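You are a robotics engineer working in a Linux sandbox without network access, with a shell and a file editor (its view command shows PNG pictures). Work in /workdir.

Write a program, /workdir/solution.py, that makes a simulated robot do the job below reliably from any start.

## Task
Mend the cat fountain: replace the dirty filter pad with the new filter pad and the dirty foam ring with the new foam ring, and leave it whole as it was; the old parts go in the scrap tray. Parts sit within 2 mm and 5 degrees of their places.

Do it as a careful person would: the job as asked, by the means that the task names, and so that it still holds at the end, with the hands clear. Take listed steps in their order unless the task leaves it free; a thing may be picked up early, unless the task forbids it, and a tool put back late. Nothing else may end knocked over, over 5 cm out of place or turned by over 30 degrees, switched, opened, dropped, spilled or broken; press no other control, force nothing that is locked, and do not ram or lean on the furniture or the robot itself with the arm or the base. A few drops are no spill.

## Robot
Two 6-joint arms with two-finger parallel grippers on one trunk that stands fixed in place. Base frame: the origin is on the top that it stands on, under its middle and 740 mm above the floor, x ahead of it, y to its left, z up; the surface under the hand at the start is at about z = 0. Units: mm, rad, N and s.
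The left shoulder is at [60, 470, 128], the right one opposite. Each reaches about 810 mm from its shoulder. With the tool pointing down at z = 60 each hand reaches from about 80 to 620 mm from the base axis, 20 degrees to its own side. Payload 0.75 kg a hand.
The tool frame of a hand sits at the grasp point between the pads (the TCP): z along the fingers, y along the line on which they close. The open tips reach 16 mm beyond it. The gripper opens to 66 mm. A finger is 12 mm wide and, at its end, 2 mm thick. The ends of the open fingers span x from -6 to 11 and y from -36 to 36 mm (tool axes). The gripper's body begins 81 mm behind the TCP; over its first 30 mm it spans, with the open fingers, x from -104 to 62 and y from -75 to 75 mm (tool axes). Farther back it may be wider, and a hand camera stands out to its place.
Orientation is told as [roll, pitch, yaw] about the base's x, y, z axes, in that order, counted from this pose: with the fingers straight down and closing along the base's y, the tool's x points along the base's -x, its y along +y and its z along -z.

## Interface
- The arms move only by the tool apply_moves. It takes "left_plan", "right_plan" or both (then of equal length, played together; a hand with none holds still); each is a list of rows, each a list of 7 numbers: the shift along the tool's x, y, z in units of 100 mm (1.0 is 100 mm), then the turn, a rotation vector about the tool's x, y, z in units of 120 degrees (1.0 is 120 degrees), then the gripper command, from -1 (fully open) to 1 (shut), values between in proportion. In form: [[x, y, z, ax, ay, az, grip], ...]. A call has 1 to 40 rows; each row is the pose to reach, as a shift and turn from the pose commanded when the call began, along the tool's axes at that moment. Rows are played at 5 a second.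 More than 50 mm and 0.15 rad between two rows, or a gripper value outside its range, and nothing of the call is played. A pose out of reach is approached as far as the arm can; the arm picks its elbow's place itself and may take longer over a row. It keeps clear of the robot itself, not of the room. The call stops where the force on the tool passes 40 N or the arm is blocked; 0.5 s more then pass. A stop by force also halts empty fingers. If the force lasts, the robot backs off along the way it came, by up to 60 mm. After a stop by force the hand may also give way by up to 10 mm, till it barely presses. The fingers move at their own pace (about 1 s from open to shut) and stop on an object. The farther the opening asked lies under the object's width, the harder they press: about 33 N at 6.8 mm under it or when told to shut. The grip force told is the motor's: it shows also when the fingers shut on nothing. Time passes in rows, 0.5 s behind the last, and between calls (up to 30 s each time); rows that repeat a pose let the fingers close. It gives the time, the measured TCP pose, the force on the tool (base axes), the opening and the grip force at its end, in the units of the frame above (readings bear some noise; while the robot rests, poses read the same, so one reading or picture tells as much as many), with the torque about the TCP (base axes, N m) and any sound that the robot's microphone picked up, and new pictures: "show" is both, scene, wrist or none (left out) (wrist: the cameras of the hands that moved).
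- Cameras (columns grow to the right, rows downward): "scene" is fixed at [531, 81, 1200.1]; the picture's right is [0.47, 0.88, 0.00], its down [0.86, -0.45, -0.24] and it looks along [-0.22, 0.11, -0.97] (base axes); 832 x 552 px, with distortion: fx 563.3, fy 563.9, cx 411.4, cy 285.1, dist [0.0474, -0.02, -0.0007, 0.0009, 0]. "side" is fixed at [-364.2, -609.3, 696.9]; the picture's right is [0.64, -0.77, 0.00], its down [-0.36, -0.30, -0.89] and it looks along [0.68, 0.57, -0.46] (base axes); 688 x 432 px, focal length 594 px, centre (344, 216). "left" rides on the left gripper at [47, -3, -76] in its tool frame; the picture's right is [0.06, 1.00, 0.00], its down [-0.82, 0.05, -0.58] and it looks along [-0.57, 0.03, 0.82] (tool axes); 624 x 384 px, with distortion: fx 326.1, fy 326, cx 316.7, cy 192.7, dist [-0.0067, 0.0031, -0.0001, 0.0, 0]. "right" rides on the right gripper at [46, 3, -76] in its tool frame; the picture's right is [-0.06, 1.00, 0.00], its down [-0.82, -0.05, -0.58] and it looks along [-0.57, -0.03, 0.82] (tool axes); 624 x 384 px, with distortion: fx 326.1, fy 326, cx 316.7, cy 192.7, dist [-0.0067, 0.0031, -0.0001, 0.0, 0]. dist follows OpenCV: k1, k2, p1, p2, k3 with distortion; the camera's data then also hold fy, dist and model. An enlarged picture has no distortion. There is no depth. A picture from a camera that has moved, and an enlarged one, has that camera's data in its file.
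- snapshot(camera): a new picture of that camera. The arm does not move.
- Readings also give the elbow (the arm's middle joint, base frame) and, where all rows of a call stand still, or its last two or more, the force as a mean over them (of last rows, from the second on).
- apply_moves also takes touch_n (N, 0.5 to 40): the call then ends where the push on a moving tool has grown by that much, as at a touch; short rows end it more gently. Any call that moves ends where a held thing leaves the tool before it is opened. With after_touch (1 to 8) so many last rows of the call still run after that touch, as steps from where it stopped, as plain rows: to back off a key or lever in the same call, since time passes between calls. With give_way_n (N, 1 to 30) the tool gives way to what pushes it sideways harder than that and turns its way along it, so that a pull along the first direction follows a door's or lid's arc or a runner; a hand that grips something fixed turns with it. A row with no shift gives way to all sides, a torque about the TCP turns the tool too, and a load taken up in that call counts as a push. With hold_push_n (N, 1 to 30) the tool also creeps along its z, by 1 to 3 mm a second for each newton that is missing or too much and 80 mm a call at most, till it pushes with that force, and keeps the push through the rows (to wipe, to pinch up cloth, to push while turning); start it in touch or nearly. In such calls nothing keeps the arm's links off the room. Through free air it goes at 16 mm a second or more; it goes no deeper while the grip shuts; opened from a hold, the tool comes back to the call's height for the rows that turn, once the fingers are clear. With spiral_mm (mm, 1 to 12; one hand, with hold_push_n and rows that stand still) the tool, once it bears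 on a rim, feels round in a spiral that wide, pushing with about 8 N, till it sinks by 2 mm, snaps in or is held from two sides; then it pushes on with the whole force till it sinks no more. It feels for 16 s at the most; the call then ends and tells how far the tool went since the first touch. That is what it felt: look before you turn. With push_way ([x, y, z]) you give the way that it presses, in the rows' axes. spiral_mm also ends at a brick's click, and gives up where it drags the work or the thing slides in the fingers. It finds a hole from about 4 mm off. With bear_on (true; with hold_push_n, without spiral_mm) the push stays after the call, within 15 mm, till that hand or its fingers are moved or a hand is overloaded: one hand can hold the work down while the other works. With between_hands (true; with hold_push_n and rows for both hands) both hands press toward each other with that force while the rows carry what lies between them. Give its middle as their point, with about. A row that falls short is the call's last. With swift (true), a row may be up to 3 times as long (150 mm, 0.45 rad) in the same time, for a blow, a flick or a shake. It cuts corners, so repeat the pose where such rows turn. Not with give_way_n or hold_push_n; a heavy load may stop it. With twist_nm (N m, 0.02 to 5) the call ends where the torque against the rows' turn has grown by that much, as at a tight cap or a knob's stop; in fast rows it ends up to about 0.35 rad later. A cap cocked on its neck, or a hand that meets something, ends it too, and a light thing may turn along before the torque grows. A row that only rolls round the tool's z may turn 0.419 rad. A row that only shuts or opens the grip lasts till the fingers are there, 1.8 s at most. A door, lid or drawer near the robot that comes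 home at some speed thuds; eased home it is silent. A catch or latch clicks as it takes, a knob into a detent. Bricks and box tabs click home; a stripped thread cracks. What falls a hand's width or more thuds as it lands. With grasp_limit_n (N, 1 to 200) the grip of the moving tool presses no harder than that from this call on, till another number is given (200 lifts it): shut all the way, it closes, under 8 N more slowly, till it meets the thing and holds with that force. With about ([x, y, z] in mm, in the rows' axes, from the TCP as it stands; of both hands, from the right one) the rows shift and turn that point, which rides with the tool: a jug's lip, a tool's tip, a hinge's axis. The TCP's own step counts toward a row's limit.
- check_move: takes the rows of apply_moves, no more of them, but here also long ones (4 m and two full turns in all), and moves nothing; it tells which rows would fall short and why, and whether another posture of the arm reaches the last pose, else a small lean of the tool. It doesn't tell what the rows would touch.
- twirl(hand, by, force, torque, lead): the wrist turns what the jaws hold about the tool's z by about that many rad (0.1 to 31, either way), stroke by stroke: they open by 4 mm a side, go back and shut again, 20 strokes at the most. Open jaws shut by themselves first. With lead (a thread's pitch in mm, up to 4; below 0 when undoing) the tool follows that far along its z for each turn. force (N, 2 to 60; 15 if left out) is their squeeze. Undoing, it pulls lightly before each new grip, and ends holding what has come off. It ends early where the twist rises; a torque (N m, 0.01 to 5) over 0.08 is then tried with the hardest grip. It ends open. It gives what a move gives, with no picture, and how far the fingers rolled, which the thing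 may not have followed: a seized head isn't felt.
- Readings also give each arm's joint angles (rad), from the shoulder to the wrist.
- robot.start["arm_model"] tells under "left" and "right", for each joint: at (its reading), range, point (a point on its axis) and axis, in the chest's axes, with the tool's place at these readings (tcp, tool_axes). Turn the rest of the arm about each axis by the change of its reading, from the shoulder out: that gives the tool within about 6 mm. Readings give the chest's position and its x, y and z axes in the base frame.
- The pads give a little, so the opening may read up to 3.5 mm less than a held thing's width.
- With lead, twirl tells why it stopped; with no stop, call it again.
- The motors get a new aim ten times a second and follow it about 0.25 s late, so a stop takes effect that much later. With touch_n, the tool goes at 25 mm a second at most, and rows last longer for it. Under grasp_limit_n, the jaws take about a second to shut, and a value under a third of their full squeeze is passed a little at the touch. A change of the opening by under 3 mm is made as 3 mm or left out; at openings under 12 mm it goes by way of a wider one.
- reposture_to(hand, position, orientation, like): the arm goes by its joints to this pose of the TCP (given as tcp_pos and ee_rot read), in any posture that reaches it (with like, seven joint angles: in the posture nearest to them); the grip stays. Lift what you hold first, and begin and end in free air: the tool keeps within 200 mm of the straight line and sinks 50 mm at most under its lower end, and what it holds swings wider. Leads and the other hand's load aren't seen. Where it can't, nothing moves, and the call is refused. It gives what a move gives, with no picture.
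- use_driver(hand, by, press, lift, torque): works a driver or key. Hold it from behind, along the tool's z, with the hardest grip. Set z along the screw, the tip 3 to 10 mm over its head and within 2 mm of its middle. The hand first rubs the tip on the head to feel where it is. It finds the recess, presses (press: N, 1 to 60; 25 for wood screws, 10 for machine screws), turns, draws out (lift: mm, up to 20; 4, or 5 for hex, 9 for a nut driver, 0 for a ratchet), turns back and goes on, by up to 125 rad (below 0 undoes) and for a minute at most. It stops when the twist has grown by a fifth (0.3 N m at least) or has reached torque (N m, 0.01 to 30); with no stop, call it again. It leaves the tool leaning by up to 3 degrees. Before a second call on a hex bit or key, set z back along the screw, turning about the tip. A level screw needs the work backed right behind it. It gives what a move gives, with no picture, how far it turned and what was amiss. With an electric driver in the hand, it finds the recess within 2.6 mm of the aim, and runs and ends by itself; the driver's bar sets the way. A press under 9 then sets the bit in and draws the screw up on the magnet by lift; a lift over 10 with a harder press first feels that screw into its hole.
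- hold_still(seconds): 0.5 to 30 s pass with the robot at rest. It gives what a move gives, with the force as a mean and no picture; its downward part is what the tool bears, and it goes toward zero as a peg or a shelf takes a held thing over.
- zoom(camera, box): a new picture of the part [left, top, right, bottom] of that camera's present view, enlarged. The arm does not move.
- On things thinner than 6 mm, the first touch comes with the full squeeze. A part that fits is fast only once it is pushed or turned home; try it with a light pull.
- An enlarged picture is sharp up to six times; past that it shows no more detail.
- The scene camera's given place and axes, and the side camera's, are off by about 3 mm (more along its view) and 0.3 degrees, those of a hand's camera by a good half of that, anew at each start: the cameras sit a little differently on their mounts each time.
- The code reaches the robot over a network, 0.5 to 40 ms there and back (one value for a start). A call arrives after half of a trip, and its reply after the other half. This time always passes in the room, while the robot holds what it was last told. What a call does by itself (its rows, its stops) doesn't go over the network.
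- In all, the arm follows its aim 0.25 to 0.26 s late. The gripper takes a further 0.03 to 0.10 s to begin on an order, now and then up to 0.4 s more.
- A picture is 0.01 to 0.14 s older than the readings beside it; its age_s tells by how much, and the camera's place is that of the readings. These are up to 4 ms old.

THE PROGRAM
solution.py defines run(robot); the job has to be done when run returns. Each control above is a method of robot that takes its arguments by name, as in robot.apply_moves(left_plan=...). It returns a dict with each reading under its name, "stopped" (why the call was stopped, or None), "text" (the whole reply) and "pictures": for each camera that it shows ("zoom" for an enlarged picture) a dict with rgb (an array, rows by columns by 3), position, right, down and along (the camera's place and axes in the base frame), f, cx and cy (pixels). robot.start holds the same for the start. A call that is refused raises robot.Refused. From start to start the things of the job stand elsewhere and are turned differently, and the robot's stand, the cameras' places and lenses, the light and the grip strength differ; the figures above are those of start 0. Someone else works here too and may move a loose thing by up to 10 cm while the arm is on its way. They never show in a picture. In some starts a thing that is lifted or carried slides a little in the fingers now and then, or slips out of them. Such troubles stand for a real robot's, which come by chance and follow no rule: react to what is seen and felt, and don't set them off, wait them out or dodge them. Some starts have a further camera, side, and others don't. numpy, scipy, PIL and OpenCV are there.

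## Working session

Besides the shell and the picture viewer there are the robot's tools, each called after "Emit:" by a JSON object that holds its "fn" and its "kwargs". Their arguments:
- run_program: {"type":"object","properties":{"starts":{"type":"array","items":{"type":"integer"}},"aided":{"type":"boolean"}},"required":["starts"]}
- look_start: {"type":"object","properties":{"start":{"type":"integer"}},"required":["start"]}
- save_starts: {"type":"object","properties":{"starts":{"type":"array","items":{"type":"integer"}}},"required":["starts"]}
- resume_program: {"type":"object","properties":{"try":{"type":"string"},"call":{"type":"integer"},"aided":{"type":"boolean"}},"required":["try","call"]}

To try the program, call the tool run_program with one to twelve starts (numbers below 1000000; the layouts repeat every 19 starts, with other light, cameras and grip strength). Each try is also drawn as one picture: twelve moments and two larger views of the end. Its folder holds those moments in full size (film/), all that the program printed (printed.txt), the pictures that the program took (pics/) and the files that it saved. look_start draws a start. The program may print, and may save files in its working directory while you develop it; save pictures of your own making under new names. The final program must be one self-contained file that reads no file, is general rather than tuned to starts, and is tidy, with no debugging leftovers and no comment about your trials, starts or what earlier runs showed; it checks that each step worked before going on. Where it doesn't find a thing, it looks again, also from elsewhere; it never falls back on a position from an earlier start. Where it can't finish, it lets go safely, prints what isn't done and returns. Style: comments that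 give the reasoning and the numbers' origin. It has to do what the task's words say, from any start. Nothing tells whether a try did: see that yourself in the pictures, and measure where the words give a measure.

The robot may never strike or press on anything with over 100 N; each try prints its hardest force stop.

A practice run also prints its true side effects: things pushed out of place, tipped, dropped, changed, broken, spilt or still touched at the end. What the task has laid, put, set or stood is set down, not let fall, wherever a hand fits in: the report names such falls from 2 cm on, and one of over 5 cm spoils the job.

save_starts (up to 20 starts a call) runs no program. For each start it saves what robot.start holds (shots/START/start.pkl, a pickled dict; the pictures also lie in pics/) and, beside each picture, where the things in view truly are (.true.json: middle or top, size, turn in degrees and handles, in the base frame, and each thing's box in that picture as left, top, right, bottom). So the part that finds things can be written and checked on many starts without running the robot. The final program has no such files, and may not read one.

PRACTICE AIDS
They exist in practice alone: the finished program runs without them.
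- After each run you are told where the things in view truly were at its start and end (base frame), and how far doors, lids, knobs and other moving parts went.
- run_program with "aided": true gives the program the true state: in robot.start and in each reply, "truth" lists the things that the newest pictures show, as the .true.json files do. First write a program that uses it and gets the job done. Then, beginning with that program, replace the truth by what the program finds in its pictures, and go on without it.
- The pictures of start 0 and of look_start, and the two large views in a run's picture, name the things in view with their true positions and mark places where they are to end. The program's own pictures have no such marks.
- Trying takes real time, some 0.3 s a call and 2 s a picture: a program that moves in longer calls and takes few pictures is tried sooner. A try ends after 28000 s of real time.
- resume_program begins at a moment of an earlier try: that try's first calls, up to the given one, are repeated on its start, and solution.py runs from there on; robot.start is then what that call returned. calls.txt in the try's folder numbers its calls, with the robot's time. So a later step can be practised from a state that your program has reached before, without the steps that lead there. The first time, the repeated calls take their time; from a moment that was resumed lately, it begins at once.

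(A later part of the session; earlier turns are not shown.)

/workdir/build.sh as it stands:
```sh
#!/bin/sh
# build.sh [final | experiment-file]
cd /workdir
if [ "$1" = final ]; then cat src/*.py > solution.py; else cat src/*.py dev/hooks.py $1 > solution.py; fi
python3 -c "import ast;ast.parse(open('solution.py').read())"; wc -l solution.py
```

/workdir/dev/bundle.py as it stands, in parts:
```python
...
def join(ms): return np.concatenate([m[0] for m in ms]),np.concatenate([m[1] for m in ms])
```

```bash
cd /workdir; dev/lg 074 194 900 'search|SYNC|GAUGE|SUPPORT|along|add True| rest |locate|sight |rim_grips|rise|take_over|check_grip |set_fingers .66|put_down|review|= 0.00|discover|set_aside|!! [rts]|= True|= False|lift' | cut -c1-150 | head -40
```

```text
194 insist . test
196 recover test
196 trace dirty filter pad
213 trace (v002,v003,v004) dirty filter pad [172.41 -48.44] 78.30
213 turn_over dirty filter pad
217 calibrate right fountain ((0,0),(-45,15),(30,15))
238 set_fingers (40.0,) -> 39.7 gf0.0
246 lower right <H[189.94 -109.42 29.16] lean49.6 yaw16> [0.2 -0.73 0.65]
254 TRUTH dirty filter pad [171. -50. 11.] 61.0 -> [170. -44. 12.] 61.0 tilt 176
254 set_fingers (0, 15.0) -> 16.0 gf15.6
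259 set_fingers (0, 15.0) -> 8.3 gf14.8
261 = grip pinch[0. -14. 66.] axis[0. -57.3 0.] true[174. -60. 103.] foot32.0 tilt140 yaw54.0
267 set_fingers (0, 15.0) -> 8.3 gf15.2
269 = grip pinch[0. -14. 66.] axis[0. -57.3 0.] true[194. -122. 97.] foot46.0 tilt25 yaw78.0
269 lower right <H[127.14 -150.98 61.6] lean65.0 yaw120>
277 let_go right <[185. -120. 0.] tilt0.0 yaw6.4> 45
281 TRUTH dirty filter pad [188. -123. 24.] 76.0 -> [187. -124. 11.] 75.0 tilt 0
283 insist . dirty filter pad
283 scrap dirty filter pad
283 fetch right dirty filter pad
283 pick right dirty filter pad .
288 set_fingers (64.0,) -> 65.9 gf0.0
294 lower right <H[185.25 -117.91 25.5] lean0.0 yaw70> [0. 0. 1.]
302 set_fingers (0, 15.0) -> 39.8 gf13.0
304 = grip pinch[-1.42 0.11 -2.27] axis[0.92 0.08 -57.29] true[186. -124. 34.] foot23.0 tilt0 yaw75.0
309 = grip pinch[-1.4 0.07 -2.3] axis[0.9 0.03 -57.29] true[439. -161. 71.] foot59.0 tilt1 yaw44.0
309 lower right <H[437.1 -158.18 25.19] lean0.9 yaw40>
317 let_go right <[436.14 -158.88 4.] tilt0.0 yaw-16.0> 45
318 set_fingers (64.0,) -> 63.7 gf0.1
```

```bash
cd /workdir; ./build.sh final; cp -r src /tmp/src_ctx11; sed -n 1,27p solution.py; grep -n -i -E "trial|start [0-9]|earlier run|debug|TODO|experiment|\btry [0-9]|truth" solution.py | head; python3 - <<'EOF'
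import ast,re,collections
s=open('/workdir/solution.py').read(); t=ast.parse(s)
names=[n.name for n in ast.walk(t) if isinstance(n,(ast.FunctionDef,ast.ClassDef))]
names+=[x.id for n in t.body if isinstance(n,ast.Assign) for tt in n.targets for x in ast.walk(tt) if isinstance(x,ast.Name)]
print('unused:',[n for n in names if len(re.findall(r'\b'+n+r'\b',s))<2])
attrs={n.attr for n in ast.walk(t) if isinstance(n,ast.Attribute) and isinstance(n.ctx,ast.Store)}-{n.attr for n in ast.walk(t) if isinstance(n,ast.Attribute) and isinstance(n.ctx,ast.Load)}
print('stored only:',attrs, 'max len', max(map(len,s.splitlines())))
EOF
diff /tmp/solution_058.py solution.py | grep '^>' | cut -c3- | head -150
```

```text
2119 solution.py
"""Mends the cat fountain: a new filter pad and a new foam ring go in, and the dirty ones go to the scrap tray.

From the bottom up, these parts are threaded on the pump's riser tube: foam ring, pump cage, filter holder, filter pad,
steel dome and flower spout. The left arm takes them off one by one, stands the clean ones on free spots of the table
and threads them back together with the new ones. The right arm helps where the left one does not reach, as at the tray.

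Things are found by fitting the edges of their known shapes to pictures. The same fits calibrate the arms, whose
readings are several degrees off. Each step is checked by sight or by feel; after a setback the program sees how things
stand and begins that step again.

Lengths are in mm, angles in rad and forces in N, in the robot's base frame unless noted otherwise.
"""

import contextlib
import copy
import itertools
import math

import cv2
import numpy as np
from scipy.spatial.transform import Rotation

DEG = math.pi / 180
UP = np.array([0.0, 0.0, 1.0])
TOOL_DOWN = np.diag([-1.0, 1.0, -1.0])      # the tool's axes at roll = pitch = yaw = 0


unused: ['__mul__']
stored only: set() max len 120
class Refusal(Setback):
    """The robot did not accept a call, and nothing has moved."""


    """The smallest turn that takes the direction a to b."""
    come round again after a turn by period, and lie lower by thickness when seen from below. underside: further
    circles that show from below."""
    def __init__(self, outline=(), circles=(), walls=(), marks=None, period=None, thickness=0.0, underside=()):
        self.thickness, self.underside = thickness, list(underside)
        for radius, z, *rounding in self.circles + (self.underside if eye[2] < 0 else []):
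             [(85, 8), (20, 30.5), (14, 48), (7, 48)], [(14, 30.5, 48)], underside=[(85, 6), (78, 0), (7, 28)])
    """White on white shows badly, so the three rings of holes in its floor do much of the work. They show only from
    above."""
                 joined(holes), 30 * DEG, underside=[(7, 0)])
                 repeated(sides, 6), 60 * DEG, underside=[(66, 0), (20.9, 0), (14.3, 0)])
RIM_HEIGHT = 8.0        # about the same for all three discs: holder, pad and dome
RIM_OPENING = 40.0      # of fingers that come at such a rim aslant
    core: fingers that come closer than this hold at most what runs through the part. slope: of a disc's top face."""
                 lean=0.0, leeway=15 * DEG, force=FIRM, core=15, slope=0.0):
        self.lean, self.leeway, self.force, self.core, self.slope = lean, leeway, force, core, slope
    @property
    def empty(self):
        """Fingers that come closer than this do not hold the part. Only a rim is thinner than the core."""
        return self.core if self.width > self.core else 2

        return [(0,), (12, 24, 36), (55, 72, 90)] + ([] if self.shape is RING else [(180,), (110, 135, 160)])
    def is_flipped(self):
        """It is one of the discs, and lies with its hub underneath."""
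        return bool(self.pose) and self.shape.radius > 50 and self.pose.tilt > 90 * DEG

    def rim_grasp(self, yaw, lean, depth):
        """The pose of a hand that leans sideways to take a flipped disc by its rim, and the disc's pose in its fingers
        once its top face lies flat on them. The lower fingertip, 16 mm beyond the TCP, goes depth mm under the rim and
        passes it by 7 mm less than that: deep down, both fingers then meet the disc at the same time."""
        radius, height = max(self.shape.outline)
        side, level = math.copysign(1, lean), turn_between(UP, -self.pose.R[:, 2]) @ hand_axes(yaw)
        axes, rim = level @ turn_x(lean), self.pose.at(height) + side * radius * level[:, 1]
        grasp = Pose(rim - axes @ [PINCH[0], side * (RIM_OPENING / 2 - depth + 7), 16 - depth], axes)
        straightened = turn_x(-side * (math.pi / 2 - self.slope)) @ level.T
        return grasp, Pose([PINCH[0], side * RIM_HEIGHT / 2, 16 - depth], straightened) * self.pose.moved(-rim)

        radius, height = self.patch
        pixels = view.project(pose.carry(circle(radius, height if pose.tilt < 90 * DEG else 0, 40)[0]))
    return Part(name, shape, 67.5, (17.5, 42), (TUBE_TOP, 98), patch=(17.6, 20.5), dirty=dirty, core=33)
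            raise Refusal(f"{control} was refused: {refusal}") from refusal
        it outright. At the edge of the arm's range it is refused; the next rows lead away from there without it."""
        with contextlib.suppress(Refusal):
            stopped = self.link.call("reposture_to", hand=self.side, position=pose.p.tolist(),
                                     orientation=Rotation.from_matrix(pose.R @ TOOL_DOWN).as_euler("xyz").tolist(),
                                     like=self.reading("joint angles").tolist())["stopped"]
            self.aim = self.joints() if stopped else aim
            if stopped:
                raise Setback(f"the {self.side} arm was stopped: {stopped}")
        follow FINGER_HULLS; the body and the camera are as the gripper's data give them. The wrist, 80 mm thick, comes
        near the table when the hand leans far."""
        wrist = itertools.product((-40, 0, 40), (-40, 0, 40), (-140, -170, -WRIST))
        points = [*on_both_fingers(blade + carriage, opening), list(body), list(camera), list(wrist)]
    """How well all these pictures together bear the pose out. A look-alike fits from one side only. The wall's grain
    fits just as well 4 mm aside, where a real part loses a third of its edges or more."""
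    shown = sum(len(model.visible_edges(view, pose)[0]) for view in views)
    found, aside = [[fit(view, model, there, spread(0.5, 0.5, 0.5, 1), 0.8).count for view in views]
                    for there in (pose, pose.moved([3, 3, 0]))]
    proven = sorted(found)[-2] > FEW / 2 and sum(aside) < 0.8 * sum(found)
    return Sighting(pose, sum(found) / max(shown, 1), sum(found) if proven else 0)
        self.dome = Part("steel dome", DOME, 74, (41, 28), (TUBE_TOP - 28, 80), slope=19 * DEG)
    def is_home(self, part):
        """It sits, and its marks are turned as at the start: within 5 degrees, less 1 for the error of measuring."""
        if not (part.pose and self.sits(part)):
            return False
        period = part.shape.period
        return not period or part.home_yaw is None or abs(wrap(part.pose.yaw - part.home_yaw, period)) < 4 * DEG

        """Measures how the part lies in the fingers. It may have slid, swung about the line between them, or gone. A
        disc that is held by its rim shows only edge on, so there the fingers' width has to tell."""
        for swing in np.array([0, 8, -8, 18, -18, 30, -30, 45, -45] if width > part.core else []) * DEG:
        part, by_rim = arm.held, arm.held.width == RIM_HEIGHT
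        arm.set_fingers(FULL_OPENING if by_rim else part.width + SPARE)
        if by_rim:      # it lies on the lower finger, which dips to the table, half way upright, and draws back
            fingers = arm.pose().R[:, 2]
            pose = Pose(arm.pose().p - 60 * fingers, turn_between(fingers, fingers - UP) @ arm.pose().R)
            arm.line(pose.raised(3 - pose.carry(arm.skin(FULL_OPENING))[:, 2].min()), stride=8)
        """One arm works at a time. The right one is calibrated when it is first needed, on something that stands
        upright, and measures the tray."""
            self.calibrate(arm, part if self.world.stands(part) else self.world.bowl, [(0, 0), (-45, 15), (30, 15)])
        may be held so askew, or by its rim, that it has to be tipped to keep the hand off the table. It then rights
        itself, or, if it is held by its foot, topples onto its side; 12 mm of air let the hand turn it far enough."""
        axis = heading(math.atan2(arm.grip.R[2, 0], -arm.grip.R[2, 1]))     # level, and across the fingers
            lying = Pose(R=turn(tip * DEG * axis))
        if part is world.new_ring or part.home_yaw is None:
            twist = wrap(part.home_yaw + twist_at_zero, part.shape.period)
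            twist = wrap(part.home_yaw + twist_at_zero)
        if not world.is_home(part):
        if not world.is_home(part):
    def rim_grips(self, arm, part):
        """The (yaw, lean, depth) at which the hand has room to take a flipped disc: the deepest, flattest and least
        twisted first, and such that its weight does not swing it about the fingers' line. 11 mm is all that fits under
        a pad; the dome springs out of so short a grip."""
        heights, skin, costs = self.world.heights(10, but=part), arm.skin(RIM_OPENING), {}
        for twist, lean, depth in itertools.product(TWISTS, (50, -50, 60, -60, 75, -75, 90, -90), (11, 18, 28)):
            way = arm.bearing(part.pose.p) + twist, lean * DEG, depth
            grasp = part.rim_grasp(*way)[0]
            points = grasp.carry(skin)
            room = self.table.clearance(points[skin[:, 2] < -20], heights)
            if room > 5 and points[:, 2].min() > -2 and grasp.tilt > 118 * DEG and arm.reaches(grasp):
                costs[way] = twist ** 2 - 5 * abs(lean) * DEG - depth / 2 + 40 * grasp.R[2, 0] ** 2
        return sorted(costs, key=costs.get)[:60]

    def turn_over(self, part):
        """A flipped disc is taken by its rim and laid over like a page."""
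        arm = max(self.arms, key=lambda arm: len(self.rim_grips(arm, part)))
        self.take_over(arm, part)
        self.locate(arm, part)
        arm.set_fingers(RIM_OPENING)
        ways, back = self.rim_grips(arm, part), Pose().raised(-40)      # the last 40 mm go along the fingers
        way = ways[self.travel(arm, [part.rim_grasp(*way)[0] * back for way in ways])]
        self.world.sight(arm, part)
        grasp, grip = part.rim_grasp(*way)
        arm.settle(grasp * back)
        if self.lower(arm, grasp, -grasp.R[:, 2]) > 4:
            arm.line(grasp * back)
            raise Setback(f"the fingers did not get round the rim of the {part.name}")
        arm.set_fingers(0, part.force)
        arm.held, arm.grip, part.pose, part.width = part, grip, None, RIM_HEIGHT
        self.rise(arm)
        self.check_grip(arm)
        self.set_aside(arm)

        """Gets the hands into free air, finds what has fallen, and turns a flipped disc back over."""
            if part.is_flipped():
                self.turn_over(part)
        world.new_pad.home_yaw = world.old_pad.home_yaw
                + [f"the {part.name} is not in its place" for part in world.mended if not world.is_home(part)])
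```

Emit:
{"fn": "run_program", "kwargs": {"starts": [710001,710002,710003,710004,710005,710006,710007,710008,710009,710010,710011,710012], "aided": false}}

```text
start 710001: the program ran to its end; ended at 1090 s after 787 calls; force stops 0; side effects: none; picture: runs/075_start710001/film.png
truly, at the start (base frame, mm): cat fountain bowl middle [363.0, 114.0, 69.0], turned -86.0 degrees; foam ring middle [202.0, 250.0, 13.0], turned -95.0 degrees; filter pad middle [241.0, 419.0, 11.0], turned 15.0 degrees; steel dome middle [363.0, 114.0, 98.0], turned -86.0 degrees; flower spout middle [363.0, 114.0, 139.0], turned -86.0 degrees; scrap tray top [440.0, -120.0, 4.0], turned -90.0 degrees; leaflet middle [586.0, 248.0, 133.0], turned -87.0 degrees
truly, at the end (base frame, mm): cat fountain bowl middle [363.0, 114.0, 69.0], turned -86.0 degrees; foam ring middle [363.0, 113.0, 30.0], turned -93.0 degrees; filter pad middle [363.0, 113.0, 78.0], turned -25.0 degrees; steel dome middle [363.0, 114.0, 98.0], turned -87.0 degrees; flower spout middle [364.0, 113.0, 139.0], turned -85.0 degrees; dirty filter pad middle [440.0, -160.0, 15.0], turned -151.0 degrees; dirty foam ring middle [480.0, -53.0, 17.0], turned -88.0 degrees; scrap tray top [440.0, -120.0, 4.0], turned -90.0 degrees
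The fountain is mended.

start 710002: the program ran to its end; ended at 1068 s after 763 calls; force stops 0; side effects: none; picture: runs/075_start710002/film.png
truly, at the start (base frame, mm): cat fountain bowl middle [183.0, 144.0, 69.0], turned -117.0 degrees; foam ring middle [345.0, 196.0, 13.0], turned 13.0 degrees; filter pad middle [379.0, 436.0, 11.0], turned 136.0 degrees; steel dome middle [183.0, 144.0, 98.0], turned -117.0 degrees; flower spout middle [183.0, 144.0, 139.0], turned -117.0 degrees; scrap tray top [440.0, -120.0, 4.0], turned -90.0 degrees
truly, at the end (base frame, mm): cat fountain bowl middle [183.0, 144.0, 69.0], turned -117.0 degrees; foam ring middle [183.0, 144.0, 30.0], turned 43.0 degrees; filter pad middle [183.0, 143.0, 78.0], turned 63.0 degrees; steel dome middle [183.0, 143.0, 98.0], turned -117.0 degrees; flower spout middle [183.0, 143.0, 139.0], turned -116.0 degrees; dirty filter pad middle [441.0, -162.0, 15.0], turned -159.0 degrees; dirty foam ring middle [441.0, -46.0, 17.0], turned -101.0 degrees; scrap tray top [440.0, -120.0, 4.0], turned -90.0 degrees
The fountain is mended.

start 710003: the program ran to its end; ended at 1039 s after 744 calls; force stops 0; side effects: none; picture: runs/075_start710003/film.png
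truly, at the start (base frame, mm): cat fountain bowl middle [251.0, 158.0, 69.0], turned -73.0 degrees; foam ring middle [412.0, 284.0, 13.0], turned -31.0 degrees; filter pad middle [293.0, 468.0, 11.0], turned 32.0 degrees; steel dome middle [251.0, 158.0, 98.0], turned -73.0 degrees; flower spout middle [251.0, 158.0, 139.0], turned -73.0 degrees; scrap tray top [440.0, -120.0, 4.0], turned -90.0 degrees; leaflet middle [590.0, 307.0, 133.0], turned -86.0 degrees
truly, at the end (base frame, mm): cat fountain bowl middle [252.0, 157.0, 69.0], turned -73.0 degrees; foam ring middle [251.0, 158.0, 30.0], turned -63.0 degrees; filter pad middle [252.0, 158.0, 78.0], turned -13.0 degrees; steel dome middle [251.0, 158.0, 98.0], turned -71.0 degrees; flower spout middle [251.0, 158.0, 139.0], turned -72.0 degrees; dirty filter pad middle [439.0, -161.0, 15.0], turned -127.0 degrees; dirty foam ring middle [443.0, -46.0, 17.0], turned -68.0 degrees; scrap tray top [440.0, -120.0, 4.0], turned -90.0 degrees
The fountain is mended.

start 710004: the program ran to its end; ended at 1063 s after 773 calls; force stops 0; side effects: none; picture: runs/075_start710004/film.png
truly, at the start (base frame, mm): cat fountain bowl middle [111.0, 142.0, 69.0], turned -90.0 degrees; foam ring middle [296.0, 122.0, 13.0], turned 169.0 degrees; filter pad middle [225.0, 388.0, 11.0], turned -109.0 degrees; steel dome middle [111.0, 142.0, 98.0], turned -90.0 degrees; flower spout middle [111.0, 142.0, 139.0], turned -90.0 degrees; scrap tray top [340.0, -120.0, 4.0], turned -90.0 degrees; leaflet middle [486.0, 259.0, 133.0], turned -91.0 degrees
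truly, at the end (base frame, mm): cat fountain bowl middle [111.0, 142.0, 69.0], turned -90.0 degrees; foam ring middle [111.0, 143.0, 30.0], turned -180.0 degrees; filter pad middle [110.0, 142.0, 78.0], turned -149.0 degrees; steel dome middle [110.0, 143.0, 98.0], turned -88.0 degrees; flower spout middle [111.0, 142.0, 139.0], turned -89.0 degrees; dirty filter pad middle [341.0, -159.0, 15.0], turned -129.0 degrees; dirty foam ring middle [339.0, -50.0, 17.0], turned -70.0 degrees; scrap tray top [340.0, -120.0, 4.0], turned -90.0 degrees
The fountain is mended.

start 710005: the program ran to its end; ended at 1008 s after 756 calls; force stops 0; side effects: none; picture: runs/075_start710005/film.png
truly, at the start (base frame, mm): cat fountain bowl middle [194.0, 215.0, 69.0], turned -79.0 degrees; foam ring middle [444.0, 179.0, 13.0], turned -128.0 degrees; filter pad middle [344.0, 414.0, 11.0], turned 89.0 degrees; steel dome middle [194.0, 215.0, 98.0], turned -79.0 degrees; flower spout middle [194.0, 215.0, 139.0], turned -79.0 degrees; scrap tray top [440.0, -120.0, 4.0], turned -90.0 degrees; leaflet middle [597.0, 257.0, 133.0], turned -90.0 degrees
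truly, at the end (base frame, mm): cat fountain bowl middle [194.0, 215.0, 69.0], turned -79.0 degrees; foam ring middle [194.0, 215.0, 30.0], turned -154.0 degrees; filter pad middle [194.0, 215.0, 78.0], turned 41.0 degrees; steel dome middle [194.0, 215.0, 98.0], turned -80.0 degrees; flower spout middle [194.0, 215.0, 139.0], turned -79.0 degrees; dirty filter pad middle [443.0, -165.0, 15.0], turned -133.0 degrees; dirty foam ring middle [440.0, -52.0, 17.0], turned -71.0 degrees; scrap tray top [440.0, -120.0, 4.0], turned -90.0 degrees
The fountain is mended.

start 710006: the program ran to its end; ended at 1038 s after 754 calls; force stops 0; side effects: none; picture: runs/075_start710006/film.png
truly, at the start (base frame, mm): cat fountain bowl middle [185.0, 95.0, 69.0], turned -90.0 degrees; foam ring middle [213.0, 261.0, 13.0], turned -168.0 degrees; filter pad middle [283.0, 533.0, 11.0], turned 51.0 degrees; steel dome middle [185.0, 95.0, 98.0], turned -90.0 degrees; flower spout middle [185.0, 95.0, 139.0], turned -90.0 degrees; scrap tray top [390.0, -120.0, 4.0], turned -90.0 degrees; leaflet middle [540.0, 243.0, 133.0], turned -91.0 degrees
truly, at the end (base frame, mm): cat fountain bowl middle [185.0, 95.0, 69.0], turned -90.0 degrees; foam ring middle [184.0, 95.0, 30.0], turned 178.0 degrees; filter pad middle [185.0, 94.0, 78.0], turned -31.0 degrees; steel dome middle [184.0, 95.0, 98.0], turned -93.0 degrees; flower spout middle [185.0, 96.0, 139.0], turned -90.0 degrees; dirty filter pad middle [389.0, -161.0, 15.0], turned -133.0 degrees; dirty foam ring middle [389.0, -53.0, 17.0], turned -77.0 degrees; scrap tray top [390.0, -120.0, 4.0], turned -90.0 degrees
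The fountain is mended.

start 710007: the program ran to its end; ended at 1211 s after 890 calls; force stops 0; side effects: none; picture: runs/075_start710007/film.png
truly, at the start (base frame, mm): cat fountain bowl middle [204.0, 108.0, 69.0], turned -132.0 degrees; foam ring middle [283.0, 321.0, 13.0], turned 37.0 degrees; filter pad middle [266.0, 460.0, 11.0], turned -15.0 degrees; steel dome middle [204.0, 108.0, 98.0], turned -132.0 degrees; flower spout middle [204.0, 108.0, 139.0], turned -132.0 degrees; scrap tray top [440.0, -120.0, 4.0], turned -90.0 degrees; leaflet middle [568.0, 251.0, 133.0], turned -89.0 degrees
truly, at the end (base frame, mm): cat fountain bowl middle [204.0, 108.0, 69.0], turned -132.0 degrees; foam ring middle [204.0, 108.0, 30.0], turned 6.0 degrees; filter pad middle [203.0, 108.0, 78.0], turned -72.0 degrees; steel dome middle [203.0, 108.0, 98.0], turned -133.0 degrees; flower spout middle [203.0, 108.0, 139.0], turned -132.0 degrees; dirty filter pad middle [441.0, -161.0, 15.0], turned 166.0 degrees; dirty foam ring middle [441.0, -48.0, 17.0], turned -118.0 degrees; scrap tray top [440.0, -120.0, 4.0], turned -90.0 degrees
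The fountain is mended.

start 710008: the program ran to its end; ended at 1096 s after 804 calls; force stops 0; side effects: none; picture: runs/075_start710008/film.png
truly, at the start (base frame, mm): cat fountain bowl middle [185.0, 147.0, 69.0], turned -128.0 degrees; foam ring middle [340.0, 348.0, 13.0], turned 113.0 degrees; filter pad middle [401.0, 580.0, 11.0], turned 166.0 degrees; steel dome middle [185.0, 147.0, 98.0], turned -128.0 degrees; flower spout middle [185.0, 147.0, 139.0], turned -128.0 degrees; scrap tray top [440.0, -120.0, 4.0], turned -90.0 degrees; leaflet middle [604.0, 230.0, 133.0], turned -90.0 degrees
truly, at the end (base frame, mm): cat fountain bowl middle [185.0, 148.0, 69.0], turned -128.0 degrees; foam ring middle [185.0, 147.0, 30.0], turned 76.0 degrees; filter pad middle [185.0, 148.0, 78.0], turned 52.0 degrees; steel dome middle [185.0, 148.0, 98.0], turned -128.0 degrees; flower spout middle [185.0, 148.0, 139.0], turned -127.0 degrees; dirty filter pad middle [440.0, -160.0, 15.0], turned -176.0 degrees; dirty foam ring middle [439.0, -50.0, 17.0], turned -112.0 degrees; scrap tray top [440.0, -120.0, 4.0], turned -90.0 degrees
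The fountain is mended.

start 710009: the program ran to its end; ended at 1128 s after 806 calls; force stops 0; side effects: none; picture: runs/075_start710009/film.png
truly, at the start (base frame, mm): cat fountain bowl middle [273.0, 128.0, 69.0], turned -93.0 degrees; foam ring middle [364.0, 323.0, 13.0], turned 156.0 degrees; filter pad middle [301.0, 555.0, 11.0], turned 76.0 degrees; steel dome middle [273.0, 128.0, 98.0], turned -93.0 degrees; flower spout middle [273.0, 128.0, 139.0], turned -93.0 degrees; scrap tray top [440.0, -120.0, 4.0], turned -90.0 degrees; leaflet middle [604.0, 230.0, 133.0], turned -90.0 degrees
truly, at the end (base frame, mm): cat fountain bowl middle [273.0, 128.0, 69.0], turned -93.0 degrees; foam ring middle [274.0, 127.0, 30.0], turned 107.0 degrees; filter pad middle [273.0, 127.0, 78.0], turned 27.0 degrees; steel dome middle [274.0, 127.0, 98.0], turned -94.0 degrees; flower spout middle [274.0, 127.0, 139.0], turned -92.0 degrees; dirty filter pad middle [439.0, -160.0, 15.0], turned -151.0 degrees; dirty foam ring middle [440.0, -52.0, 17.0], turned -88.0 degrees; scrap tray top [440.0, -120.0, 4.0], turned -90.0 degrees
The fountain is mended.

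start 710010: the program ran to its end; ended at 1043 s after 755 calls; force stops 0; side effects: none; picture: runs/075_start710010/film.png
truly, at the start (base frame, mm): cat fountain bowl middle [212.0, 194.0, 69.0], turned -102.0 degrees; foam ring middle [362.0, 80.0, 13.0], turned -180.0 degrees; filter pad middle [294.0, 459.0, 11.0], turned 114.0 degrees; steel dome middle [212.0, 194.0, 98.0], turned -102.0 degrees; flower spout middle [212.0, 194.0, 139.0], turned -102.0 degrees; scrap tray top [440.0, -120.0, 4.0], turned -90.0 degrees; leaflet middle [597.0, 246.0, 133.0], turned -89.0 degrees
truly, at the end (base frame, mm): cat fountain bowl middle [212.0, 194.0, 69.0], turned -102.0 degrees; foam ring middle [212.0, 192.0, 30.0], turned -107.0 degrees; filter pad middle [212.0, 193.0, 78.0], turned 78.0 degrees; steel dome middle [212.0, 193.0, 98.0], turned -102.0 degrees; flower spout middle [212.0, 193.0, 139.0], turned -102.0 degrees; dirty filter pad middle [441.0, -160.0, 15.0], turned -155.0 degrees; dirty foam ring middle [438.0, -50.0, 17.0], turned -95.0 degrees; scrap tray top [440.0, -120.0, 4.0], turned -90.0 degrees
The fountain is mended.

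start 710011: the program ran to its end; ended at 1165 s after 835 calls; force stops 0; side effects: none; picture: runs/075_start710011/film.png
truly, at the start (base frame, mm): cat fountain bowl middle [204.0, 158.0, 69.0], turned -117.0 degrees; foam ring middle [455.0, 346.0, 13.0], turned -88.0 degrees; filter pad middle [358.0, 530.0, 11.0], turned -107.0 degrees; steel dome middle [204.0, 158.0, 98.0], turned -117.0 degrees; flower spout middle [204.0, 158.0, 139.0], turned -117.0 degrees; scrap tray top [440.0, -120.0, 4.0], turned -90.0 degrees; leaflet middle [604.0, 230.0, 133.0], turned -90.0 degrees
truly, at the end (base frame, mm): cat fountain bowl middle [204.0, 158.0, 69.0], turned -117.0 degrees; foam ring middle [204.0, 158.0, 30.0], turned -140.0 degrees; filter pad middle [204.0, 158.0, 78.0], turned -176.0 degrees; steel dome middle [204.0, 158.0, 98.0], turned -117.0 degrees; flower spout middle [204.0, 159.0, 139.0], turned -116.0 degrees; dirty filter pad middle [437.0, -155.0, 15.0], turned -167.0 degrees; dirty foam ring middle [442.0, -52.0, 17.0], turned -106.0 degrees; scrap tray top [440.0, -120.0, 4.0], turned -90.0 degrees
The fountain is mended.

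start 710012: the program ran to its end; ended at 1064 s after 778 calls; force stops 0; side effects: none; picture: runs/075_start710012/film.png
truly, at the start (base frame, mm): cat fountain bowl middle [246.0, 139.0, 69.0], turned -74.0 degrees; foam ring middle [229.0, 302.0, 13.0], turned -84.0 degrees; filter pad middle [264.0, 505.0, 11.0], turned 73.0 degrees; steel dome middle [246.0, 139.0, 98.0], turned -74.0 degrees; flower spout middle [246.0, 139.0, 139.0], turned -74.0 degrees; scrap tray top [440.0, -120.0, 4.0], turned -90.0 degrees; leaflet middle [576.0, 281.0, 133.0], turned -96.0 degrees
truly, at the end (base frame, mm): cat fountain bowl middle [246.0, 139.0, 69.0], turned -74.0 degrees; foam ring middle [246.0, 140.0, 30.0], turned -103.0 degrees; filter pad middle [247.0, 139.0, 78.0], turned -14.0 degrees; steel dome middle [247.0, 139.0, 98.0], turned -73.0 degrees; flower spout middle [246.0, 140.0, 139.0], turned -74.0 degrees; dirty filter pad middle [444.0, -165.0, 15.0], turned -134.0 degrees; dirty foam ring middle [440.0, -52.0, 17.0], turned -68.0 degrees; scrap tray top [440.0, -120.0, 4.0], turned -90.0 degrees
The fountain is mended.
```

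```bash
cd /workdir; for r in runs/075_*; do echo -n "${r#runs/075_start} "; ls $r/pics/*.png | sed 's/.*_//; s/.png//' | cut -c1 | tr -d '\n' | python3 -c "
import sys,itertools
print(' '.join((k+str(len(list(g)))).replace('s1','s').replace('z1','z') for k,g in itertools.groupby(sys.stdin.read())))"; done; grep -c . runs/075_start710007/calls.txt; head -c 600 runs/075_start710007/printed.txt
```

```text
710001 l1 r1 s2 l1 r1 s z4 l15 s l5 s l6 s l2 r7 s r2 l4 s l6 s l6 s l6 s l7 s l10 s l7 s l7 s l7 s l4 s2 z s2 z
710002 l1 r1 s2 l1 r1 s z4 l15 s l5 s l6 s l2 r10 s r2 l4 s l6 s l6 s l6 s l7 s l7 s l7 s l7 s l7 s l4 s2 z s2 z
710003 l1 r1 s2 l1 r1 s z4 l15 s l5 s l6 s l2 r7 s r2 l4 s l6 s l6 s l6 s l7 s l7 s l7 s l7 s l7 s l4 s2 z s2 z
710004 l1 r1 s2 l1 r1 s z4 l15 s l5 s l6 s l2 r7 s r2 l4 s l6 s l6 s l6 s l8 s l7 s l7 s l7 s l7 s l4 s2 z s2 z
710005 l1 r1 s2 l1 r1 s z4 l15 s l5 s l6 s l2 r7 s r2 l4 s l6 s l6 s l6 s l8 s l7 s l7 s l7 s l7 s l4 s2 z s2 z
710006 l1 r1 s2 l1 r1 s z4 l15 s l5 s l6 s l2 r7 s r2 l4 s l6 s l6 s l6 s l7 s l7 s l7 s l7 s l7 s l4 s2 z s2 z
710007 l1 r1 s2 l1 r1 s z4 l15 s l5 s l6 s l2 r7 s r2 l4 s l6 s l6 s l6 s l6 s l4 s l6 s l7 s l7 s l7 s l7 s l7 s l4 s2 z s2 z
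710008 l1 r1 s2 l1 r1 s z4 l15 s l5 s l6 s l2 r7 s r2 l4 s l6 s l7 s l6 s l6 s l7 s l7 s l7 s l7 s l7 s l4 s2 z s2 z
710009 l1 r1 s2 l1 r1 s z4 l15 s l5 s l6 s l2 r7 s l3 r3 s r2 l4 s l6 s l6 s l6 s l7 s l7 s l7 s l7 s l7 s l4 s2 z s2 z
710010 l1 r1 s2 l1 r1 s z4 l15 s l5 s l6 s l2 r7 s r2 l4 s l6 s l6 s l6 s l7 s l7 s l7 s l7 s l7 s l4 s2 z s2 z
710011 l1 r1 s2 l1 r1 s z4 l15 s l5 s l6 s l2 r7 s r2 l4 s l6 s l6 s l6 s l8 s l9 s l5 s l7 s l7 s l7 s l7 s l4 s2 z s2 z
710012 l1 r1 s2 l1 r1 s z5 l15 s l5 s l6 s l2 r10 s r2 l4 s l6 s l6 s l6 s l7 s l7 s l7 s l7 s l7 s l4 s2 z s2 z
890
The fountain is mended.
```

View /workdir/runs/075_start710007/film.png

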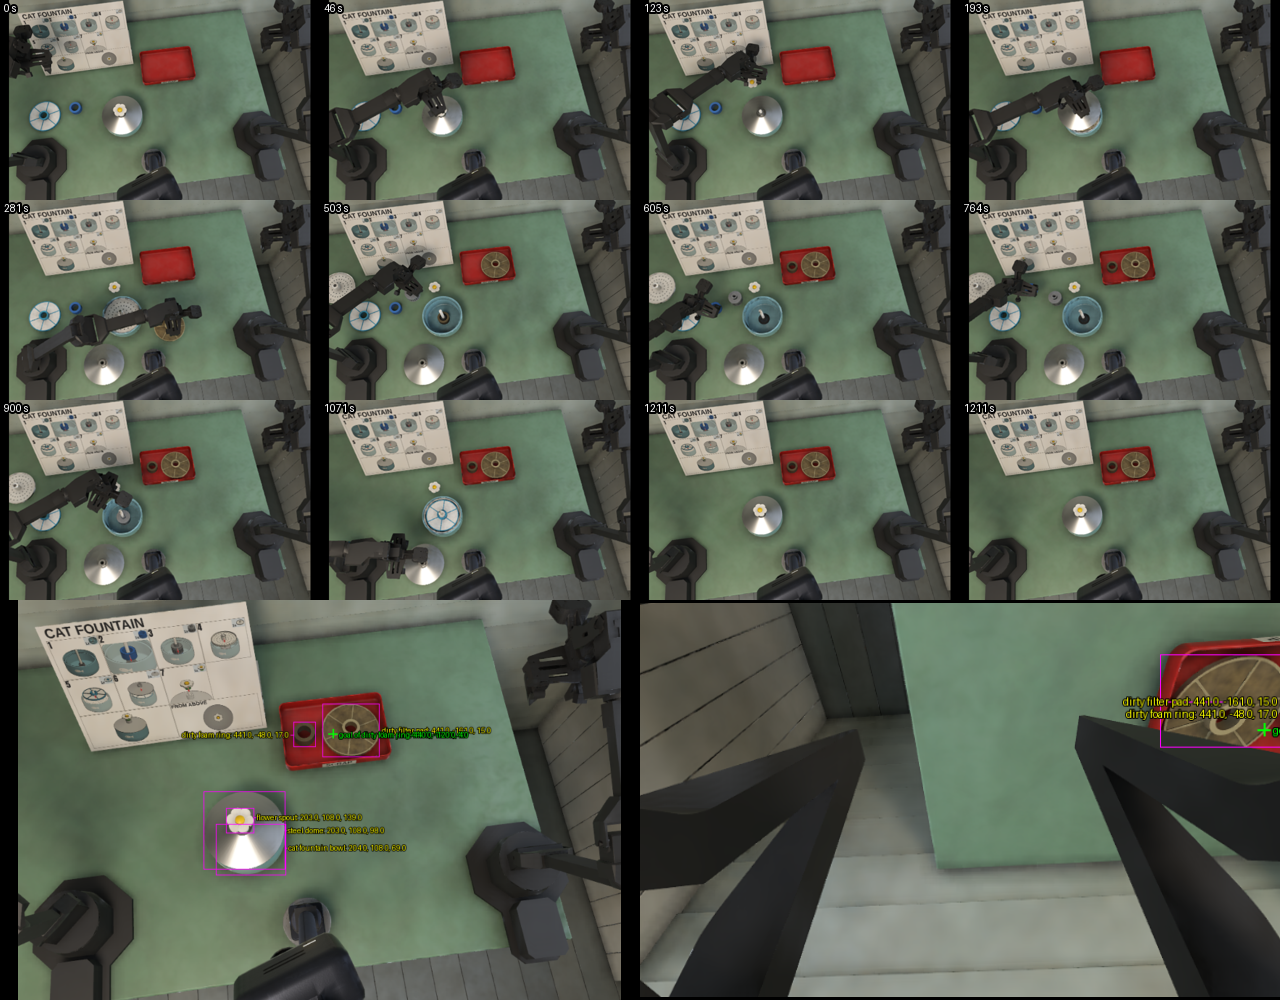

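Emit:
{"fn": "run_program", "kwargs": {"starts": [710013,710014,710015,710016,710017,710018,710019,710020,710021,710022,710023,710024], "aided": false}}

```text
start 710013: the program ran to its end; ended at 1172 s after 842 calls; force stops 0; side effects: none; picture: runs/076_start710013/film.png
truly, at the start (base frame, mm): cat fountain bowl middle [187.0, 117.0, 69.0], turned -122.0 degrees; foam ring middle [359.0, 326.0, 13.0], turned -87.0 degrees; filter pad middle [286.0, 514.0, 11.0], turned -10.0 degrees; steel dome middle [187.0, 117.0, 98.0], turned -122.0 degrees; flower spout middle [187.0, 117.0, 139.0], turned -122.0 degrees; scrap tray top [440.0, -120.0, 4.0], turned -90.0 degrees; leaflet middle [589.0, 256.0, 133.0], turned -92.0 degrees
truly, at the end (base frame, mm): cat fountain bowl middle [186.0, 117.0, 69.0], turned -122.0 degrees; foam ring middle [186.0, 118.0, 30.0], turned -131.0 degrees; filter pad middle [187.0, 117.0, 78.0], turned -62.0 degrees; steel dome middle [186.0, 117.0, 98.0], turned -123.0 degrees; flower spout middle [187.0, 117.0, 139.0], turned -121.0 degrees; dirty filter pad middle [442.0, -163.0, 15.0], turned -179.0 degrees; dirty foam ring middle [441.0, -48.0, 17.0], turned -105.0 degrees; scrap tray top [440.0, -120.0, 4.0], turned -90.0 degrees
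The fountain is mended.

start 710014: the program ran to its end; ended at 1012 s after 756 calls; force stops 0; side effects: none; picture: runs/076_start710014/film.png
truly, at the start (base frame, mm): cat fountain bowl middle [329.0, 155.0, 69.0], turned -123.0 degrees; foam ring middle [228.0, 360.0, 13.0], turned -32.0 degrees; filter pad middle [340.0, 510.0, 11.0], turned 77.0 degrees; steel dome middle [329.0, 155.0, 98.0], turned -123.0 degrees; flower spout middle [329.0, 155.0, 139.0], turned -123.0 degrees; scrap tray top [440.0, -120.0, 4.0], turned -90.0 degrees; leaflet middle [604.0, 230.0, 133.0], turned -90.0 degrees
truly, at the end (base frame, mm): cat fountain bowl middle [329.0, 155.0, 69.0], turned -123.0 degrees; foam ring middle [329.0, 155.0, 30.0], turned 29.0 degrees; filter pad middle [329.0, 155.0, 78.0], turned -3.0 degrees; steel dome middle [329.0, 156.0, 98.0], turned -123.0 degrees; flower spout middle [329.0, 156.0, 139.0], turned -123.0 degrees; dirty filter pad middle [442.0, -164.0, 15.0], turned 171.0 degrees; dirty foam ring middle [440.0, -53.0, 17.0], turned -128.0 degrees; scrap tray top [440.0, -120.0, 4.0], turned -90.0 degrees
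The fountain is mended.

start 710015: the program ran to its end; ended at 1038 s after 765 calls; force stops 0; side effects: none; picture: runs/076_start710015/film.png
truly, at the start (base frame, mm): cat fountain bowl middle [168.0, 213.0, 69.0], turned -168.0 degrees; foam ring middle [321.0, 214.0, 13.0], turned 96.0 degrees; filter pad middle [283.0, 446.0, 11.0], turned -91.0 degrees; steel dome middle [168.0, 213.0, 98.0], turned -168.0 degrees; flower spout middle [168.0, 213.0, 139.0], turned -168.0 degrees; scrap tray top [390.0, -120.0, 4.0], turned -90.0 degrees; leaflet middle [554.0, 230.0, 133.0], turned -90.0 degrees
truly, at the end (base frame, mm): cat fountain bowl middle [168.0, 213.0, 69.0], turned -168.0 degrees; foam ring middle [168.0, 213.0, 30.0], turned 159.0 degrees; filter pad middle [168.0, 213.0, 78.0], turned -168.0 degrees; steel dome middle [169.0, 213.0, 98.0], turned -166.0 degrees; flower spout middle [168.0, 213.0, 139.0], turned -169.0 degrees; dirty filter pad middle [390.0, -161.0, 15.0], turned 151.0 degrees; dirty foam ring middle [385.0, -54.0, 17.0], turned -159.0 degrees; scrap tray top [390.0, -120.0, 4.0], turned -90.0 degrees
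The fountain is mended.

start 710016: the program ran to its end; ended at 1065 s after 781 calls; force stops 0; side effects: none; picture: runs/076_start710016/film.png
truly, at the start (base frame, mm): cat fountain bowl middle [249.0, 202.0, 69.0], turned -130.0 degrees; foam ring middle [427.0, 264.0, 13.0], turned -77.0 degrees; filter pad middle [362.0, 538.0, 11.0], turned -56.0 degrees; steel dome middle [249.0, 202.0, 98.0], turned -130.0 degrees; flower spout middle [249.0, 202.0, 139.0], turned -130.0 degrees; scrap tray top [440.0, -120.0, 4.0], turned -90.0 degrees; leaflet middle [597.0, 242.0, 133.0], turned -92.0 degrees
truly, at the end (base frame, mm): cat fountain bowl middle [249.0, 202.0, 69.0], turned -130.0 degrees; foam ring middle [249.0, 202.0, 30.0], turned -67.0 degrees; filter pad middle [250.0, 202.0, 78.0], turned -130.0 degrees; steel dome middle [249.0, 203.0, 98.0], turned -129.0 degrees; flower spout middle [249.0, 202.0, 139.0], turned -131.0 degrees; dirty filter pad middle [439.0, -160.0, 15.0], turned 170.0 degrees; dirty foam ring middle [440.0, -52.0, 17.0], turned -129.0 degrees; scrap tray top [440.0, -120.0, 4.0], turned -90.0 degrees
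The fountain is mended.

start 710017: the program ran to its end; ended at 996 s after 746 calls; force stops 0; side effects: none; picture: runs/076_start710017/film.png
truly, at the start (base frame, mm): cat fountain bowl middle [228.0, 254.0, 69.0], turned -104.0 degrees; foam ring middle [393.0, 370.0, 13.0], turned 172.0 degrees; filter pad middle [403.0, 569.0, 11.0], turned 24.0 degrees; steel dome middle [228.0, 254.0, 98.0], turned -104.0 degrees; flower spout middle [228.0, 254.0, 139.0], turned -104.0 degrees; scrap tray top [440.0, -120.0, 4.0], turned -90.0 degrees; leaflet middle [604.0, 230.0, 133.0], turned -90.0 degrees
truly, at the end (base frame, mm): cat fountain bowl middle [228.0, 254.0, 69.0], turned -104.0 degrees; foam ring middle [228.0, 254.0, 30.0], turned 158.0 degrees; filter pad middle [229.0, 253.0, 78.0], turned -45.0 degrees; steel dome middle [228.0, 253.0, 98.0], turned -104.0 degrees; flower spout middle [228.0, 254.0, 139.0], turned -104.0 degrees; dirty filter pad middle [440.0, -161.0, 15.0], turned -169.0 degrees; dirty foam ring middle [441.0, -51.0, 17.0], turned -106.0 degrees; scrap tray top [440.0, -120.0, 4.0], turned -90.0 degrees
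The fountain is mended.

start 710018: the program ran to its end; ended at 1003 s after 737 calls; force stops 0; side effects: none; picture: runs/076_start710018/film.png
truly, at the start (base frame, mm): cat fountain bowl middle [319.0, 123.0, 69.0], turned -95.0 degrees; foam ring middle [400.0, 486.0, 13.0], turned 118.0 degrees; filter pad middle [224.0, 337.0, 11.0], turned -122.0 degrees; steel dome middle [319.0, 123.0, 98.0], turned -95.0 degrees; flower spout middle [319.0, 123.0, 139.0], turned -95.0 degrees; scrap tray top [440.0, -120.0, 4.0], turned -90.0 degrees; leaflet middle [582.0, 256.0, 133.0], turned -95.0 degrees
truly, at the end (base frame, mm): cat fountain bowl middle [319.0, 123.0, 69.0], turned -95.0 degrees; foam ring middle [319.0, 123.0, 30.0], turned 61.0 degrees; filter pad middle [319.0, 123.0, 78.0], turned -155.0 degrees; steel dome middle [319.0, 123.0, 98.0], turned -94.0 degrees; flower spout middle [319.0, 122.0, 139.0], turned -95.0 degrees; dirty filter pad middle [441.0, -160.0, 15.0], turned -156.0 degrees; dirty foam ring middle [442.0, -47.0, 17.0], turned -95.0 degrees; scrap tray top [440.0, -120.0, 4.0], turned -90.0 degrees
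The fountain is mended.

start 710019: the program ran to its end; ended at 1138 s after 807 calls; force stops 0; side effects: none; picture: runs/076_start710019/film.png
truly, at the start (base frame, mm): cat fountain bowl middle [197.0, 166.0, 69.0], turned -74.0 degrees; foam ring middle [367.0, 202.0, 13.0], turned -47.0 degrees; filter pad middle [362.0, 439.0, 11.0], turned -50.0 degrees; steel dome middle [197.0, 166.0, 98.0], turned -74.0 degrees; flower spout middle [197.0, 166.0, 139.0], turned -74.0 degrees; scrap tray top [440.0, -120.0, 4.0], turned -90.0 degrees; leaflet middle [581.0, 261.0, 133.0], turned -89.0 degrees
truly, at the end (base frame, mm): cat fountain bowl middle [196.0, 166.0, 69.0], turned -74.0 degrees; foam ring middle [196.0, 166.0, 30.0], turned -21.0 degrees; filter pad middle [197.0, 166.0, 78.0], turned -134.0 degrees; steel dome middle [197.0, 166.0, 98.0], turned -74.0 degrees; flower spout middle [196.0, 167.0, 139.0], turned -74.0 degrees; dirty filter pad middle [441.0, -159.0, 15.0], turned -122.0 degrees; dirty foam ring middle [437.0, -51.0, 17.0], turned -66.0 degrees; scrap tray top [440.0, -120.0, 4.0], turned -90.0 degrees
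The fountain is mended.

start 710020: the program ran to its end; ended at 1053 s after 771 calls; force stops 0; side effects: none; picture: runs/076_start710020/film.png
truly, at the start (base frame, mm): cat fountain bowl middle [363.0, 114.0, 69.0], turned -86.0 degrees; foam ring middle [202.0, 250.0, 13.0], turned -95.0 degrees; filter pad middle [241.0, 419.0, 11.0], turned 15.0 degrees; steel dome middle [363.0, 114.0, 98.0], turned -86.0 degrees; flower spout middle [363.0, 114.0, 139.0], turned -86.0 degrees; scrap tray top [440.0, -120.0, 4.0], turned -90.0 degrees; leaflet middle [586.0, 248.0, 133.0], turned -87.0 degrees
truly, at the end (base frame, mm): cat fountain bowl middle [363.0, 114.0, 69.0], turned -86.0 degrees; foam ring middle [364.0, 112.0, 30.0], turned -89.0 degrees; filter pad middle [363.0, 113.0, 78.0], turned -25.0 degrees; steel dome middle [363.0, 113.0, 98.0], turned -87.0 degrees; flower spout middle [363.0, 114.0, 139.0], turned -85.0 degrees; dirty filter pad middle [440.0, -159.0, 15.0], turned -151.0 degrees; dirty foam ring middle [458.0, -53.0, 17.0], turned -89.0 degrees; scrap tray top [440.0, -120.0, 4.0], turned -90.0 degrees
The fountain is mended.

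start 710021: the program ran to its end; ended at 1277 s after 917 calls; force stops 0; side effects: none; picture: runs/076_start710021/film.png
truly, at the start (base frame, mm): cat fountain bowl middle [183.0, 144.0, 69.0], turned -117.0 degrees; foam ring middle [345.0, 196.0, 13.0], turned 13.0 degrees; filter pad middle [379.0, 436.0, 11.0], turned 136.0 degrees; steel dome middle [183.0, 144.0, 98.0], turned -117.0 degrees; flower spout middle [183.0, 144.0, 139.0], turned -117.0 degrees; scrap tray top [440.0, -120.0, 4.0], turned -90.0 degrees; leaflet middle [604.0, 230.0, 133.0], turned -90.0 degrees
truly, at the end (base frame, mm): cat fountain bowl middle [183.0, 144.0, 69.0], turned -117.0 degrees; foam ring middle [184.0, 143.0, 30.0], turned 65.0 degrees; filter pad middle [183.0, 144.0, 78.0], turned 64.0 degrees; steel dome middle [183.0, 143.0, 98.0], turned -119.0 degrees; flower spout middle [184.0, 143.0, 139.0], turned -116.0 degrees; dirty filter pad middle [442.0, -161.0, 15.0], turned -163.0 degrees; dirty foam ring middle [441.0, -50.0, 17.0], turned -102.0 degrees; scrap tray top [440.0, -120.0, 4.0], turned -90.0 degrees
The fountain is mended.

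start 710022: the program ran to its end; ended at 1034 s after 738 calls; force stops 0; side effects: none; picture: runs/076_start710022/film.png
truly, at the start (base frame, mm): cat fountain bowl middle [251.0, 158.0, 69.0], turned -73.0 degrees; foam ring middle [412.0, 284.0, 13.0], turned -31.0 degrees; filter pad middle [293.0, 468.0, 11.0], turned 32.0 degrees; steel dome middle [251.0, 158.0, 98.0], turned -73.0 degrees; flower spout middle [251.0, 158.0, 139.0], turned -73.0 degrees; scrap tray top [440.0, -120.0, 4.0], turned -90.0 degrees; leaflet middle [590.0, 307.0, 133.0], turned -86.0 degrees
truly, at the end (base frame, mm): cat fountain bowl middle [251.0, 158.0, 69.0], turned -73.0 degrees; foam ring middle [251.0, 158.0, 30.0], turned -63.0 degrees; filter pad middle [251.0, 157.0, 78.0], turned -13.0 degrees; steel dome middle [251.0, 159.0, 98.0], turned -73.0 degrees; flower spout middle [251.0, 158.0, 139.0], turned -72.0 degrees; dirty filter pad middle [440.0, -160.0, 15.0], turned -131.0 degrees; dirty foam ring middle [438.0, -52.0, 17.0], turned -69.0 degrees; scrap tray top [440.0, -120.0, 4.0], turned -90.0 degrees
The fountain is mended.

start 710023: the program ran to its end; ended at 1103 s after 809 calls; force stops 0; side effects: none; picture: runs/076_start710023/film.png
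truly, at the start (base frame, mm): cat fountain bowl middle [111.0, 142.0, 69.0], turned -90.0 degrees; foam ring middle [296.0, 122.0, 13.0], turned 169.0 degrees; filter pad middle [225.0, 388.0, 11.0], turned -109.0 degrees; steel dome middle [111.0, 142.0, 98.0], turned -90.0 degrees; flower spout middle [111.0, 142.0, 139.0], turned -90.0 degrees; scrap tray top [340.0, -120.0, 4.0], turned -90.0 degrees; leaflet middle [486.0, 259.0, 133.0], turned -91.0 degrees
truly, at the end (base frame, mm): cat fountain bowl middle [111.0, 142.0, 69.0], turned -90.0 degrees; foam ring middle [110.0, 143.0, 30.0], turned 136.0 degrees; filter pad middle [111.0, 143.0, 78.0], turned -150.0 degrees; steel dome middle [111.0, 142.0, 98.0], turned -90.0 degrees; flower spout middle [110.0, 142.0, 139.0], turned -90.0 degrees; dirty filter pad middle [341.0, -160.0, 15.0], turned -133.0 degrees; dirty foam ring middle [339.0, -49.0, 17.0], turned -70.0 degrees; scrap tray top [340.0, -120.0, 4.0], turned -90.0 degrees
The fountain is mended.

start 710024: the program ran to its end; ended at 1025 s after 756 calls; force stops 0; side effects: none; picture: runs/076_start710024/film.png
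truly, at the start (base frame, mm): cat fountain bowl middle [194.0, 215.0, 69.0], turned -79.0 degrees; foam ring middle [444.0, 179.0, 13.0], turned -128.0 degrees; filter pad middle [344.0, 414.0, 11.0], turned 89.0 degrees; steel dome middle [194.0, 215.0, 98.0], turned -79.0 degrees; flower spout middle [194.0, 215.0, 139.0], turned -79.0 degrees; scrap tray top [440.0, -120.0, 4.0], turned -90.0 degrees; leaflet middle [597.0, 257.0, 133.0], turned -90.0 degrees
truly, at the end (base frame, mm): cat fountain bowl middle [194.0, 215.0, 69.0], turned -79.0 degrees; foam ring middle [194.0, 214.0, 30.0], turned -151.0 degrees; filter pad middle [194.0, 214.0, 78.0], turned 41.0 degrees; steel dome middle [194.0, 215.0, 98.0], turned -81.0 degrees; flower spout middle [194.0, 215.0, 139.0], turned -79.0 degrees; dirty filter pad middle [440.0, -160.0, 15.0], turned -134.0 degrees; dirty foam ring middle [443.0, -53.0, 17.0], turned -71.0 degrees; scrap tray top [440.0, -120.0, 4.0], turned -90.0 degrees
The fountain is mended.
```

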